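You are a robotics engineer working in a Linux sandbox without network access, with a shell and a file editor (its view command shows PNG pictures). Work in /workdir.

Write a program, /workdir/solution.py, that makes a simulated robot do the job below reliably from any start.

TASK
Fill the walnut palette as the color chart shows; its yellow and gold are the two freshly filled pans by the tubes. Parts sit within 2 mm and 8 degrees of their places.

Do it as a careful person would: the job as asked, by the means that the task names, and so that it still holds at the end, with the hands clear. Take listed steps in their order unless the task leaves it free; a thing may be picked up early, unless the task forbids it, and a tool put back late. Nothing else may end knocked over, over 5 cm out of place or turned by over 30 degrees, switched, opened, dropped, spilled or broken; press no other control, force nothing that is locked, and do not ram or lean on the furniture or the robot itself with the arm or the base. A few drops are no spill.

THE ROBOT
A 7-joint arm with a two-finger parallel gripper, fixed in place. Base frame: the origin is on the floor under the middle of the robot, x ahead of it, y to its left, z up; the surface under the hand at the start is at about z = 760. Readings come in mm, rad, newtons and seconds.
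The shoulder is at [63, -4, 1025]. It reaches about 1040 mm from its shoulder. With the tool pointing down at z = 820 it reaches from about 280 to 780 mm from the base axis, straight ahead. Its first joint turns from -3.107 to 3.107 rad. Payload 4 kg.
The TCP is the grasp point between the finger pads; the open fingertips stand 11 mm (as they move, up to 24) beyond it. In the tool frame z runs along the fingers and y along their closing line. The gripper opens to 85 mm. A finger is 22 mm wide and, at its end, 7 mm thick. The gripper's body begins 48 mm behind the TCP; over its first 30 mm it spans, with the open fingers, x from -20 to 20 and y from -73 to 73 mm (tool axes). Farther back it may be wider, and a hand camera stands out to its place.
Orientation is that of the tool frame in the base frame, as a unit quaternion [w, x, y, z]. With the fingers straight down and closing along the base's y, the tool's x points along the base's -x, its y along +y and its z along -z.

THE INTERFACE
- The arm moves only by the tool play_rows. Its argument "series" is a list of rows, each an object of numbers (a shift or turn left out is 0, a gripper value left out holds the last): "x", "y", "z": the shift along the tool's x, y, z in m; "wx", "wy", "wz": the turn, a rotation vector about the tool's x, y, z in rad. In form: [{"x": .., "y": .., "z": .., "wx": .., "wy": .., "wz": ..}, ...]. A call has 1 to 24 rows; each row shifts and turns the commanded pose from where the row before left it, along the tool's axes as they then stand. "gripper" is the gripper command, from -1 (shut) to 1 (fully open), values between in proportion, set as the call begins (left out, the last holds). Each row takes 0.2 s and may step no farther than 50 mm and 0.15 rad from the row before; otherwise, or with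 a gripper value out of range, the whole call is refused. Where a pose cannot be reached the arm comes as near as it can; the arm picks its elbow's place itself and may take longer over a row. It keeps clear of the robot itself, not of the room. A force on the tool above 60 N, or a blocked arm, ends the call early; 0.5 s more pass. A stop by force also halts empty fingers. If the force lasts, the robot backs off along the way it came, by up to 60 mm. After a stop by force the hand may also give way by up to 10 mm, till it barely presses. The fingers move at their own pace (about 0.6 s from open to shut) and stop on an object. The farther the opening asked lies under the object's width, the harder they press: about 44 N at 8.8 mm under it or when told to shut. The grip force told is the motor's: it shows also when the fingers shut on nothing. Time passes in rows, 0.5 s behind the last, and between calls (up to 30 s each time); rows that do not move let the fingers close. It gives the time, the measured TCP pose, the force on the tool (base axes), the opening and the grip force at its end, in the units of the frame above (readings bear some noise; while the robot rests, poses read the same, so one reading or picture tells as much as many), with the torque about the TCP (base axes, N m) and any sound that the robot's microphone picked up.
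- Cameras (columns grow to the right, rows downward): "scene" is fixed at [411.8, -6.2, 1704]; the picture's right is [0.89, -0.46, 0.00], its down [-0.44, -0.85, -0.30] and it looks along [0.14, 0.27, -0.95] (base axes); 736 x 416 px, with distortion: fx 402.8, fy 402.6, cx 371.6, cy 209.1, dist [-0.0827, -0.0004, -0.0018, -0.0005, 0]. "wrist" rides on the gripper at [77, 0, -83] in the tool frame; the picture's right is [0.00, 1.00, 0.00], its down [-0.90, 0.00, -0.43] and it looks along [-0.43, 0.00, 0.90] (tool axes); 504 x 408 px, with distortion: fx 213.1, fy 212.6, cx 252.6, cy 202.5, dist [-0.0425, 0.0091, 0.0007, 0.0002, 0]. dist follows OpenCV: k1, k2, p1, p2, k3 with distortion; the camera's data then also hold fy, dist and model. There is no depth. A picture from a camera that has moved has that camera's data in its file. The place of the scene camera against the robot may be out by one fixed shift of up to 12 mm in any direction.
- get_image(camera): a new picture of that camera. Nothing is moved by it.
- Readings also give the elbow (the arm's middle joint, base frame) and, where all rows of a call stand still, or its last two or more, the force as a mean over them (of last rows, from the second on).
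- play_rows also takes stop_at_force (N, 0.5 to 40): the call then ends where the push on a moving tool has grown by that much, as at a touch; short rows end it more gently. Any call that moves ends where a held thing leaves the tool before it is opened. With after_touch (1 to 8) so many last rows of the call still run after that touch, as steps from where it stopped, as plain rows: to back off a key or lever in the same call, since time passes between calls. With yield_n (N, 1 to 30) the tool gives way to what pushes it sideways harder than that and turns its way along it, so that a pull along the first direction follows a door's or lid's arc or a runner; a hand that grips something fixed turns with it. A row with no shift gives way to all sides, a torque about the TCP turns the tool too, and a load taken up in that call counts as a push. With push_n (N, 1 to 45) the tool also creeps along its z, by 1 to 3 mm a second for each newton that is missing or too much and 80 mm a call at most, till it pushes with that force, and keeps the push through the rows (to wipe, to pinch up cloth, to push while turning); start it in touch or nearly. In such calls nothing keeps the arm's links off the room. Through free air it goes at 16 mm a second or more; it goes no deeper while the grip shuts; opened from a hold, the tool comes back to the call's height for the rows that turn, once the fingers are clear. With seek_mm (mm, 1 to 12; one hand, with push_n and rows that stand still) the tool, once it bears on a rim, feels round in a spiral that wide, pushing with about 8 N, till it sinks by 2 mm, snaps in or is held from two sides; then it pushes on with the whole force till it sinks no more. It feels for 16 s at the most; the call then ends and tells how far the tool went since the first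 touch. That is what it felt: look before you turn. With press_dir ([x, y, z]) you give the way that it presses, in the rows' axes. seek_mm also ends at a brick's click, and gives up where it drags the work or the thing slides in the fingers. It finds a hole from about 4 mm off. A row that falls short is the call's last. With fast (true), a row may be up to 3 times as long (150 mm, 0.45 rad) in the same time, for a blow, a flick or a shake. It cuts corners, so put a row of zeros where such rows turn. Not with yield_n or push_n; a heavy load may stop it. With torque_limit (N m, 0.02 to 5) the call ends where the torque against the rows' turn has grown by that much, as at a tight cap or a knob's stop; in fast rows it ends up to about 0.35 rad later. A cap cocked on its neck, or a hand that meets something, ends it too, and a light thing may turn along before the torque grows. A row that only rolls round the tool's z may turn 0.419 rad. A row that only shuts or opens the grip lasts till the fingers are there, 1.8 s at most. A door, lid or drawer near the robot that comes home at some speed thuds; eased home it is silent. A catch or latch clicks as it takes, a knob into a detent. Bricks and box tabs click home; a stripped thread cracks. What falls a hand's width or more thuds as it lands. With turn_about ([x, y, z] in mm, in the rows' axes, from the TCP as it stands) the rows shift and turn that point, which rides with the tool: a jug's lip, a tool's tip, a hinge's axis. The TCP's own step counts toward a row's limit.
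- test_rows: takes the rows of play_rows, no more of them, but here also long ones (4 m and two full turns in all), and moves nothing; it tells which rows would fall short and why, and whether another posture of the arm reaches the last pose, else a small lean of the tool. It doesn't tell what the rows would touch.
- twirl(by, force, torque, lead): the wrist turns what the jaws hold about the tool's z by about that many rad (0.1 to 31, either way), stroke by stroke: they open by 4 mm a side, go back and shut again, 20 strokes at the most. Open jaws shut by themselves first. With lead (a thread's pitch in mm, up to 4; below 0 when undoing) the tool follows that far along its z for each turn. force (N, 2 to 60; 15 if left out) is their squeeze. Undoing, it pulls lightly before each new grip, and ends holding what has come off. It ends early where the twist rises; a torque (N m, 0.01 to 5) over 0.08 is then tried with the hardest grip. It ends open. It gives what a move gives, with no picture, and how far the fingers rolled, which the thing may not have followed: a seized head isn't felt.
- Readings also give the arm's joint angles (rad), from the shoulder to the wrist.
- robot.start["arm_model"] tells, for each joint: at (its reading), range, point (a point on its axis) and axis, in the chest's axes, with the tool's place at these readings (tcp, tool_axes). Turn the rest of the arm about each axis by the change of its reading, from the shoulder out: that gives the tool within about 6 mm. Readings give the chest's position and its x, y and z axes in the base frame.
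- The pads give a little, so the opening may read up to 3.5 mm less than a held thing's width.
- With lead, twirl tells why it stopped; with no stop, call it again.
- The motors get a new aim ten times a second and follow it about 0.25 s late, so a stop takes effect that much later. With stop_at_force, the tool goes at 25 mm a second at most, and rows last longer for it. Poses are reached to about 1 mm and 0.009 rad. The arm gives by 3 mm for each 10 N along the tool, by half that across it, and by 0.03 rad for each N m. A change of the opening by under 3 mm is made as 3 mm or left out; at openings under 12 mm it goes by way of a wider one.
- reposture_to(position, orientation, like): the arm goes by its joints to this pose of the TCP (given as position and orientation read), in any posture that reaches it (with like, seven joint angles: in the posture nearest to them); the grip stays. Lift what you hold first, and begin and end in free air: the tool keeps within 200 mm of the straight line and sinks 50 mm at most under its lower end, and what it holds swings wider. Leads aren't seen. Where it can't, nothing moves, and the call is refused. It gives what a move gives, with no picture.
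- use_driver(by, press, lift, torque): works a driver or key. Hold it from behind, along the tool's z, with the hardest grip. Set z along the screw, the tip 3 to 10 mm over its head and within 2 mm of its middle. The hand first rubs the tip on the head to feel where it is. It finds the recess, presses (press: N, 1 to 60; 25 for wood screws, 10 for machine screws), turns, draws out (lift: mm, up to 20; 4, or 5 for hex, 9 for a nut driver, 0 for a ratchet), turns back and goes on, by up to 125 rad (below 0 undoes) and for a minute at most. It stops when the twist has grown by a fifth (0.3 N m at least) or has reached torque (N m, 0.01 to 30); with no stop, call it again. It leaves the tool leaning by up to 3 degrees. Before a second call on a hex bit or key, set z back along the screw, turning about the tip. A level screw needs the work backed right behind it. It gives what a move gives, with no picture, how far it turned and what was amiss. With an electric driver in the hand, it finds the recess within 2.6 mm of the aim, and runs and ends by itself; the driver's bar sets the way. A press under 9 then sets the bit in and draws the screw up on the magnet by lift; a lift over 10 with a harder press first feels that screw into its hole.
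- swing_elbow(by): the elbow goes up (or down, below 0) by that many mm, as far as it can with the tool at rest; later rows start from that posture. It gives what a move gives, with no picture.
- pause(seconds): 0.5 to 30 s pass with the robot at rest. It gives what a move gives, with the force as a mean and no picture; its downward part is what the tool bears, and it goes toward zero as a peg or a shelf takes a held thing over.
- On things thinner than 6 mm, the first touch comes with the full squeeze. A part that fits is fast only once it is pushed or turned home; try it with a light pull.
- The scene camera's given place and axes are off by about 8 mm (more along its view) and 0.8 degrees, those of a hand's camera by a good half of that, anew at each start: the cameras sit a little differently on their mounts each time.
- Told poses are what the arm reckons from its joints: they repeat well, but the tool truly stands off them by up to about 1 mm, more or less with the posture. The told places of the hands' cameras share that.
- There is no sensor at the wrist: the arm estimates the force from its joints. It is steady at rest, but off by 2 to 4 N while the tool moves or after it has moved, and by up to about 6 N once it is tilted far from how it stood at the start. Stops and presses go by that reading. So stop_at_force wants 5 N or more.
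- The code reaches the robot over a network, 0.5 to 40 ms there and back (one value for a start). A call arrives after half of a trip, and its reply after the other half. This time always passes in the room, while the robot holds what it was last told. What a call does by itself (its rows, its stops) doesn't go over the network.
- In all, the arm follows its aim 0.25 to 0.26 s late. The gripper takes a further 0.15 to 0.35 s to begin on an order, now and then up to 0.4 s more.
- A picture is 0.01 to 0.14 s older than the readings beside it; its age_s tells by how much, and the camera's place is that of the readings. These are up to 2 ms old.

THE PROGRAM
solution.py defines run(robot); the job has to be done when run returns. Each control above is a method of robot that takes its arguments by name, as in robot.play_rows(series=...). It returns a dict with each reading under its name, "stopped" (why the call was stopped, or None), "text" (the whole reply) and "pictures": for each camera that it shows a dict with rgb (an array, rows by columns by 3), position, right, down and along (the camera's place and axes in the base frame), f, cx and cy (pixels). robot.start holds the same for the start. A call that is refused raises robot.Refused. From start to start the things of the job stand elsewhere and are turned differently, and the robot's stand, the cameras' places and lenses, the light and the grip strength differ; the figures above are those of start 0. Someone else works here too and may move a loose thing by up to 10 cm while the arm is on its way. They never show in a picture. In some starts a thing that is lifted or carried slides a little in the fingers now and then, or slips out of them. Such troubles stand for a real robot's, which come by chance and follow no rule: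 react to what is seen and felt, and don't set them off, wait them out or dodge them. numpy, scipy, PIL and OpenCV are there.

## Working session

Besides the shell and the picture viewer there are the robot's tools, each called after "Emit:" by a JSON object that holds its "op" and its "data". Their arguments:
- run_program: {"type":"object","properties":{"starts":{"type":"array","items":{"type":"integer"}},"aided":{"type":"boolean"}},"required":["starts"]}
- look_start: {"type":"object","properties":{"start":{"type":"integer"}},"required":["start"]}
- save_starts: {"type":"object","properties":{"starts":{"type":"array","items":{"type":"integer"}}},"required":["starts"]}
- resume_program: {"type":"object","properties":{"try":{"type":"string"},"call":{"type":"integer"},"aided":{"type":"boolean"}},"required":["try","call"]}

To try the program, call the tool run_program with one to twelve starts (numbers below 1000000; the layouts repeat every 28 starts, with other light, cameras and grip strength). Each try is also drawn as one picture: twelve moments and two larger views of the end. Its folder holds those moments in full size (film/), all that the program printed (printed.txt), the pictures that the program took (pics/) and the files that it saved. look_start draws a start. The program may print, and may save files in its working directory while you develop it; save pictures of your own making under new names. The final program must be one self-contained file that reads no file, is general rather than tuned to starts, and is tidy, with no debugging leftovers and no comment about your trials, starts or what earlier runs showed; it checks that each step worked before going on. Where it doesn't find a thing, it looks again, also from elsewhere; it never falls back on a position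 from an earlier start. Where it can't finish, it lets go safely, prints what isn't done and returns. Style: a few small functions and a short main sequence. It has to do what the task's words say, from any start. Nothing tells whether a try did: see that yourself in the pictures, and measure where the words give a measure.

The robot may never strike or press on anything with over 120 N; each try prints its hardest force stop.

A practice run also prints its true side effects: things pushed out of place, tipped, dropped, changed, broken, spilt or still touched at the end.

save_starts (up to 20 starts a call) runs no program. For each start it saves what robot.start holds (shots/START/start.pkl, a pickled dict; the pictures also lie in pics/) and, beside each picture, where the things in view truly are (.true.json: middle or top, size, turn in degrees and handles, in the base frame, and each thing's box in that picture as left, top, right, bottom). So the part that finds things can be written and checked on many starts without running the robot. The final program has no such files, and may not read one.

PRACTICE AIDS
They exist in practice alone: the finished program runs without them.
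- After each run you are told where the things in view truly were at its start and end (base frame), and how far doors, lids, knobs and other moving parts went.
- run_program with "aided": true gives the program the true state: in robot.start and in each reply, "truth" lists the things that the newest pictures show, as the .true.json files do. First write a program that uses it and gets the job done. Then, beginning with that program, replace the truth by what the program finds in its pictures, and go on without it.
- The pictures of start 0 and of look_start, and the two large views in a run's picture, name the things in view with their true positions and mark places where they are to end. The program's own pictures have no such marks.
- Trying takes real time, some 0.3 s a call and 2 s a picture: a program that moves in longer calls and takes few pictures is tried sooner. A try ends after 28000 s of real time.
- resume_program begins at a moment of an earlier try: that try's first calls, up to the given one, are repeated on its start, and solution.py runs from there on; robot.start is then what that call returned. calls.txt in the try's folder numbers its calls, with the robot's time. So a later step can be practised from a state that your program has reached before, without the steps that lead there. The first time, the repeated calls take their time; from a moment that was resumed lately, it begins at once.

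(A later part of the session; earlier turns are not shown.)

View /workdir/runs/072_start9817/film.png

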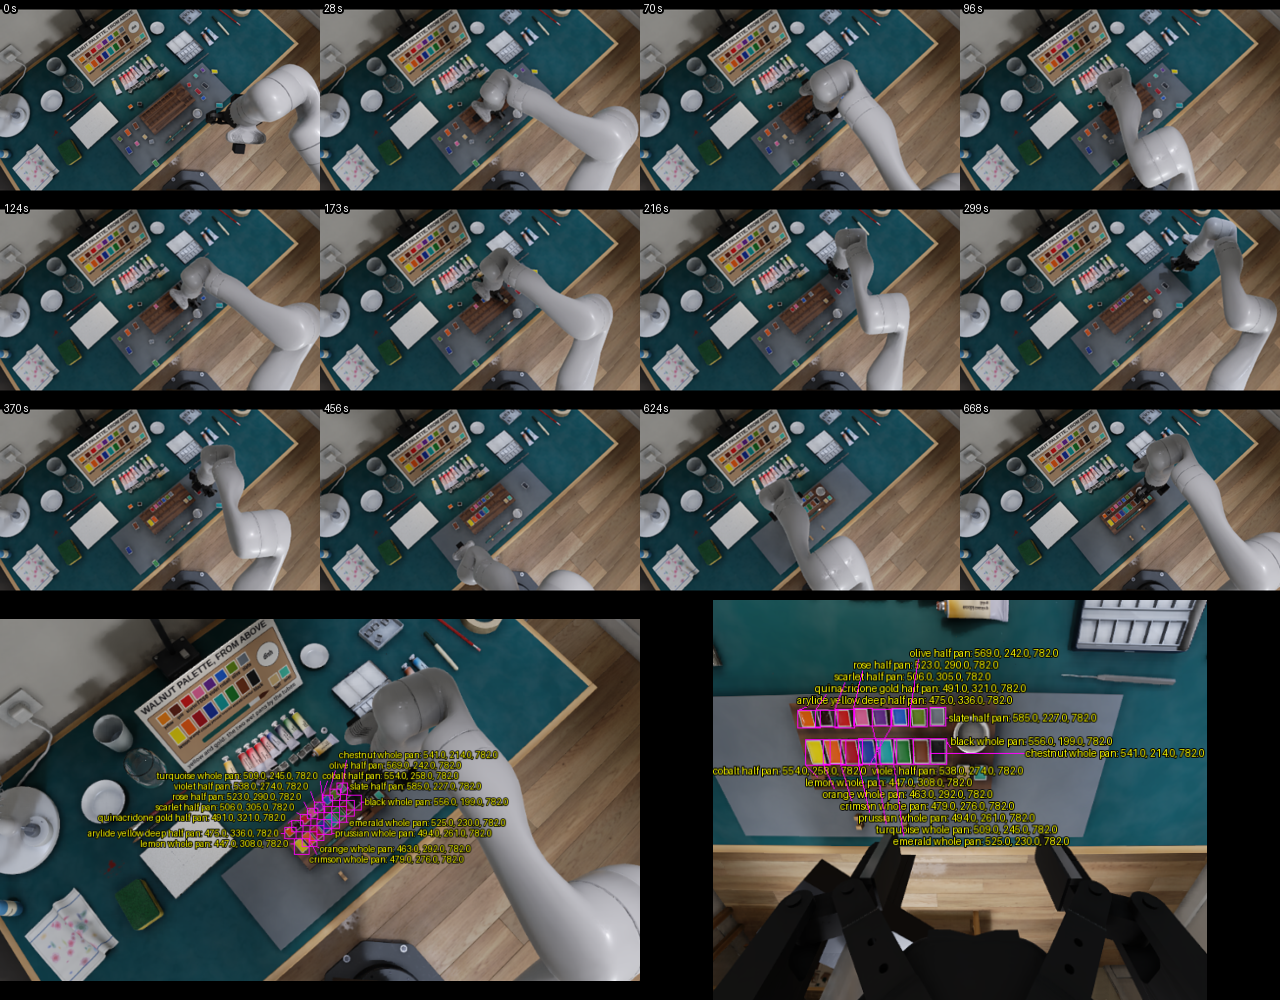

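View /tmp/se0.png

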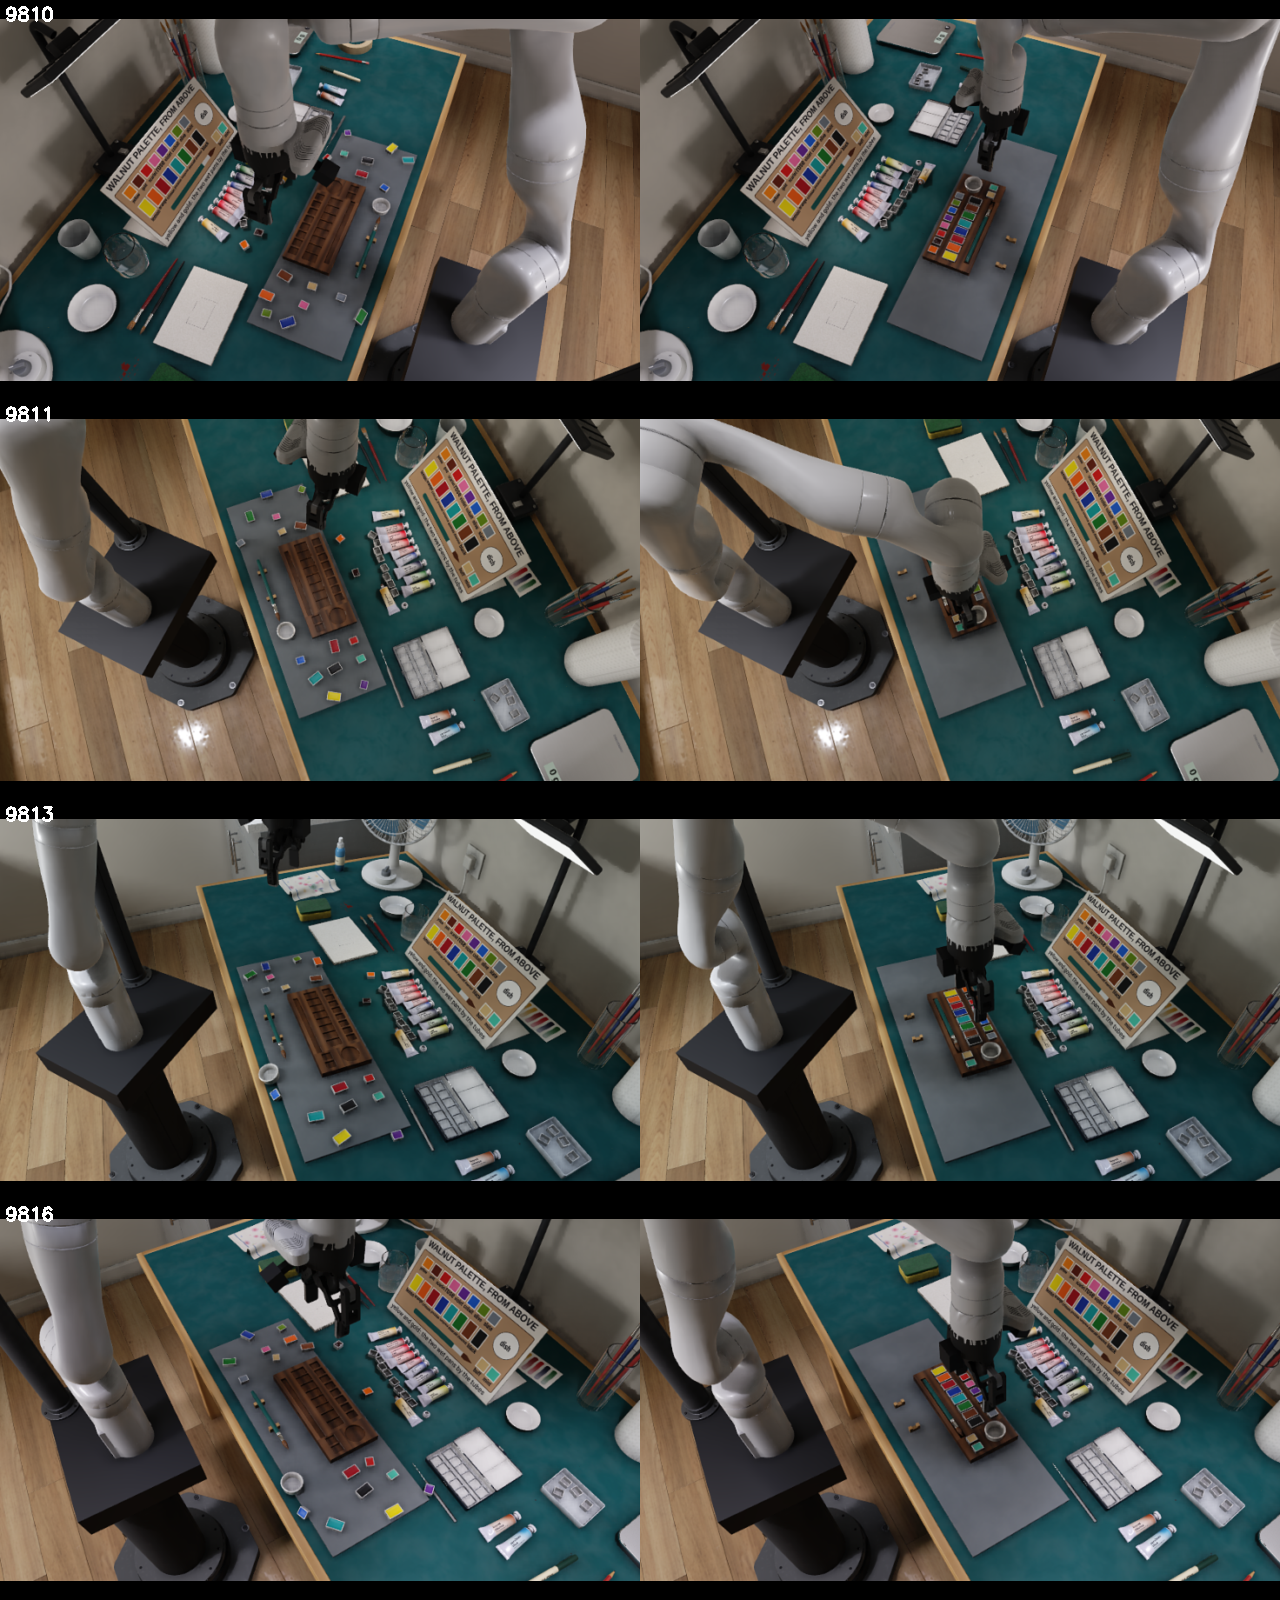

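View /tmp/se1.png

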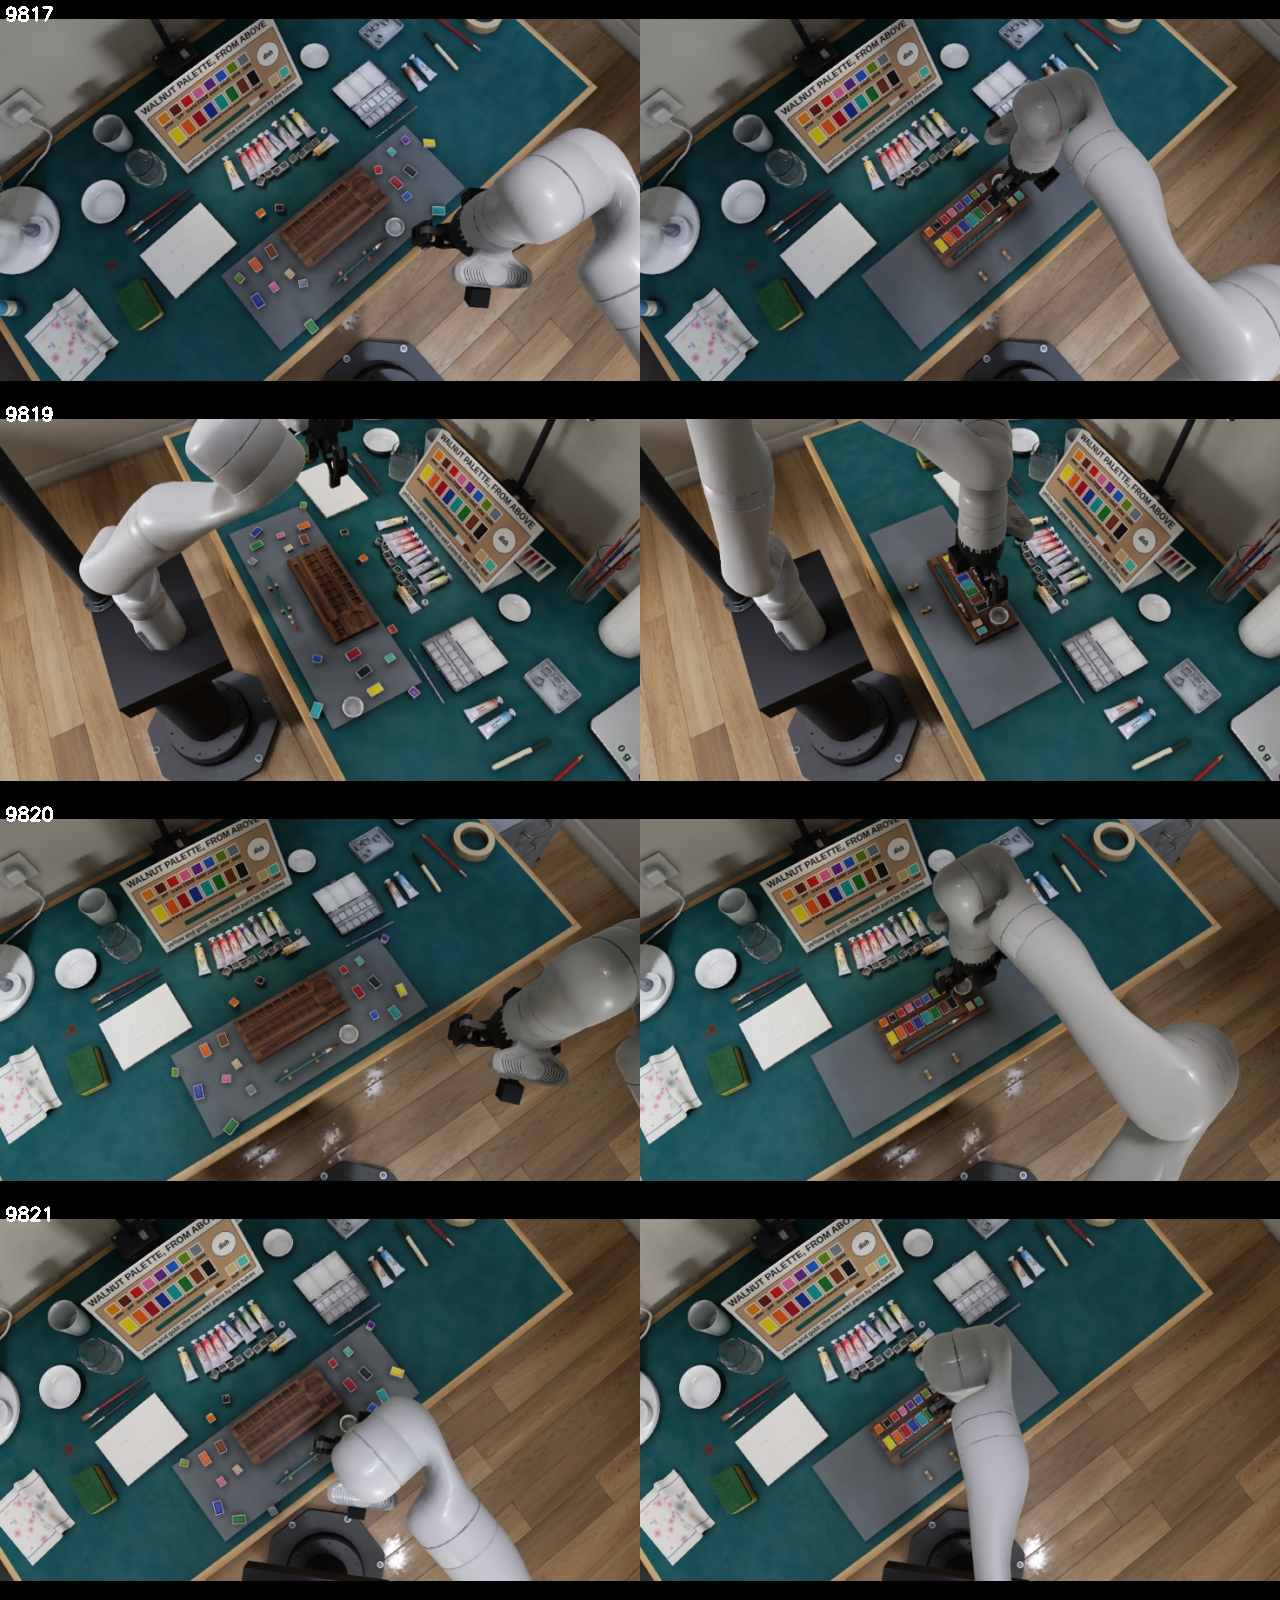

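View /tmp/se2.png

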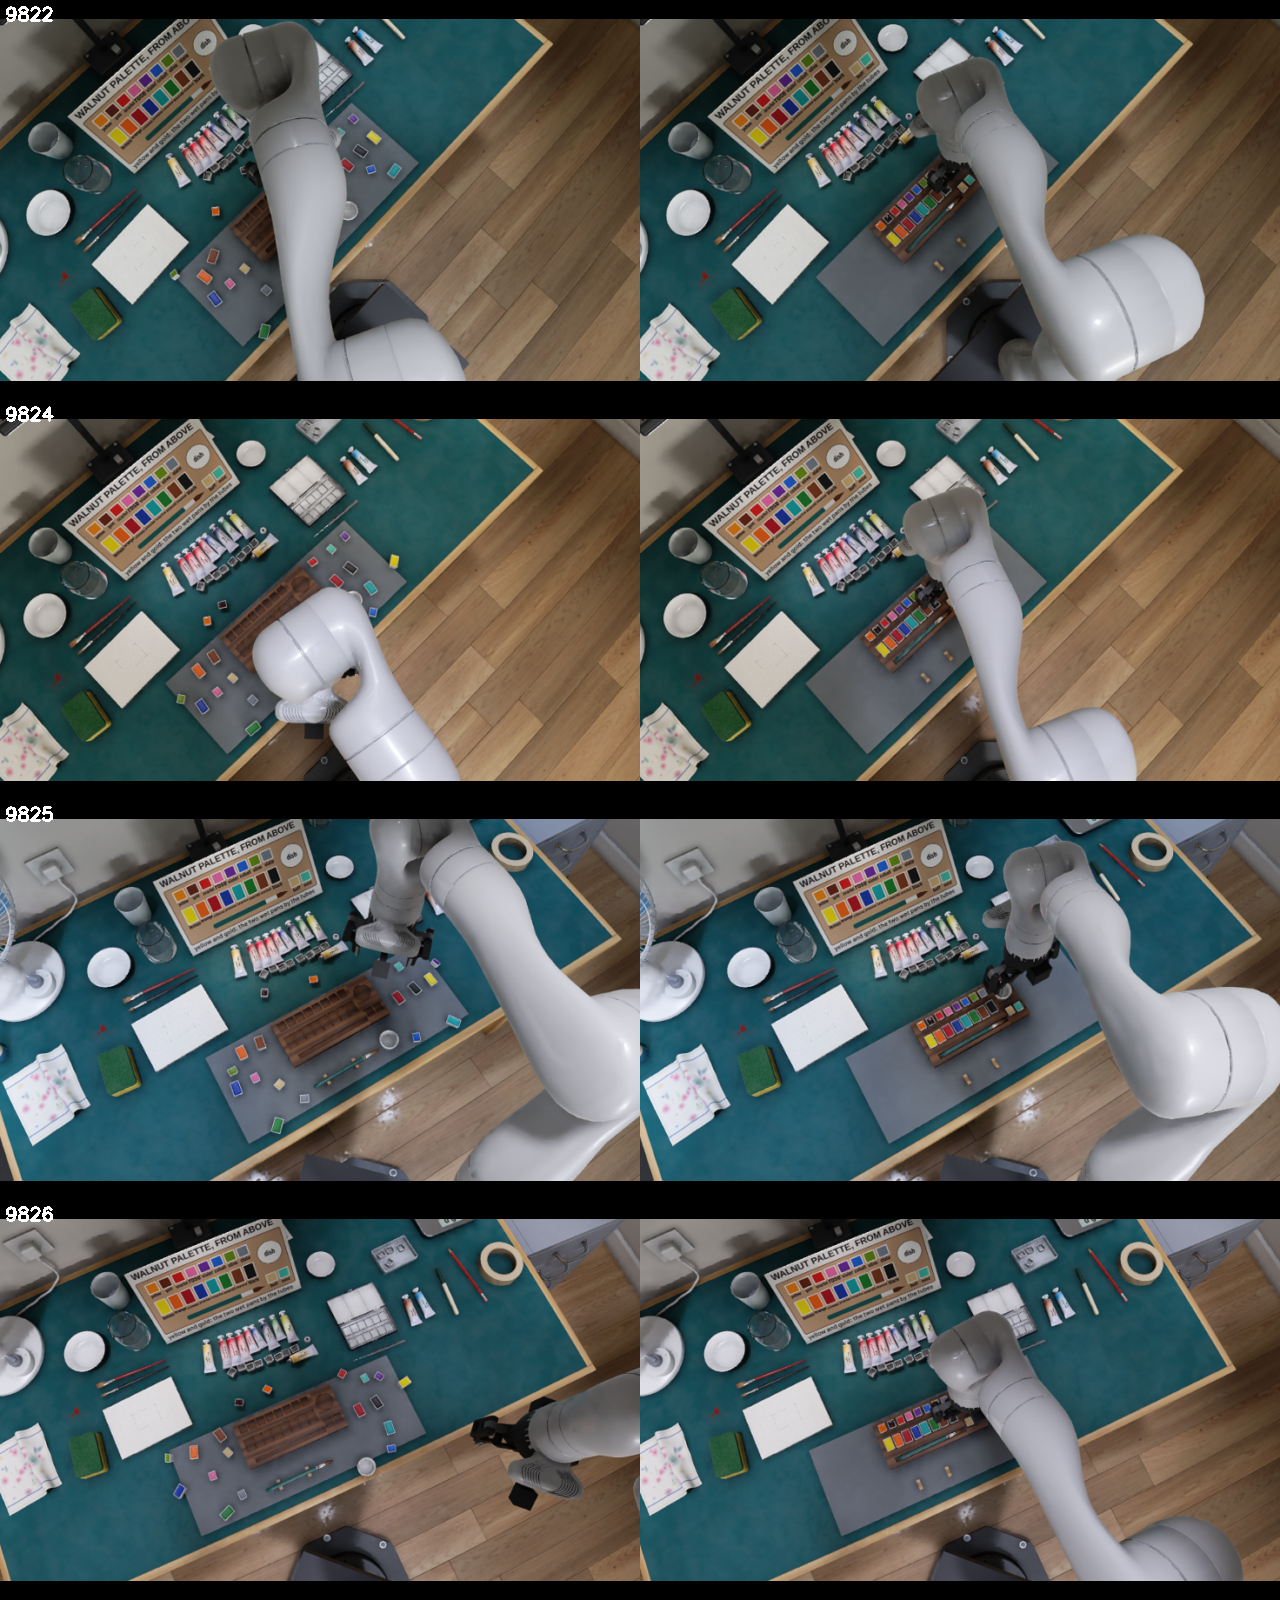

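```bash
cd /workdir && python3 -m py_compile solution.py && echo compiles; grep -nEi 'open\(|imread|imwrite|pickle|truth|np\.load|np\.save|debug|trial|start [0-9]|TODO' solution.py; grep -nE '^(import|from) ' solution.py; sed -n '/^def run/,$p' solution.py; cmp solution.py final_v4.py && echo unchanged
```

```text
compiles
6:from collections import namedtuple
7:from itertools import takewhile
9:import cv2
10:import numpy as np
11:from scipy.ndimage import gaussian_filter1d
12:from scipy.optimize import least_squares, linear_sum_assignment
13:from scipy.spatial.transform import Rotation
def run(robot):
    arm, desk = Arm(robot), None
    try:
        desk = prepare(arm)
        work(desk)
        tidy(desk)
    except (Trouble, robot.Refused) as trouble:
        print(f"Stopped: {trouble}")
    withdraw(arm, desk)
    missing = [name for name in JOB if not desk or name not in desk.filled]
    print(f"Not done: {', '.join(missing)}" if missing else "The palette is filled.")
unchanged
```

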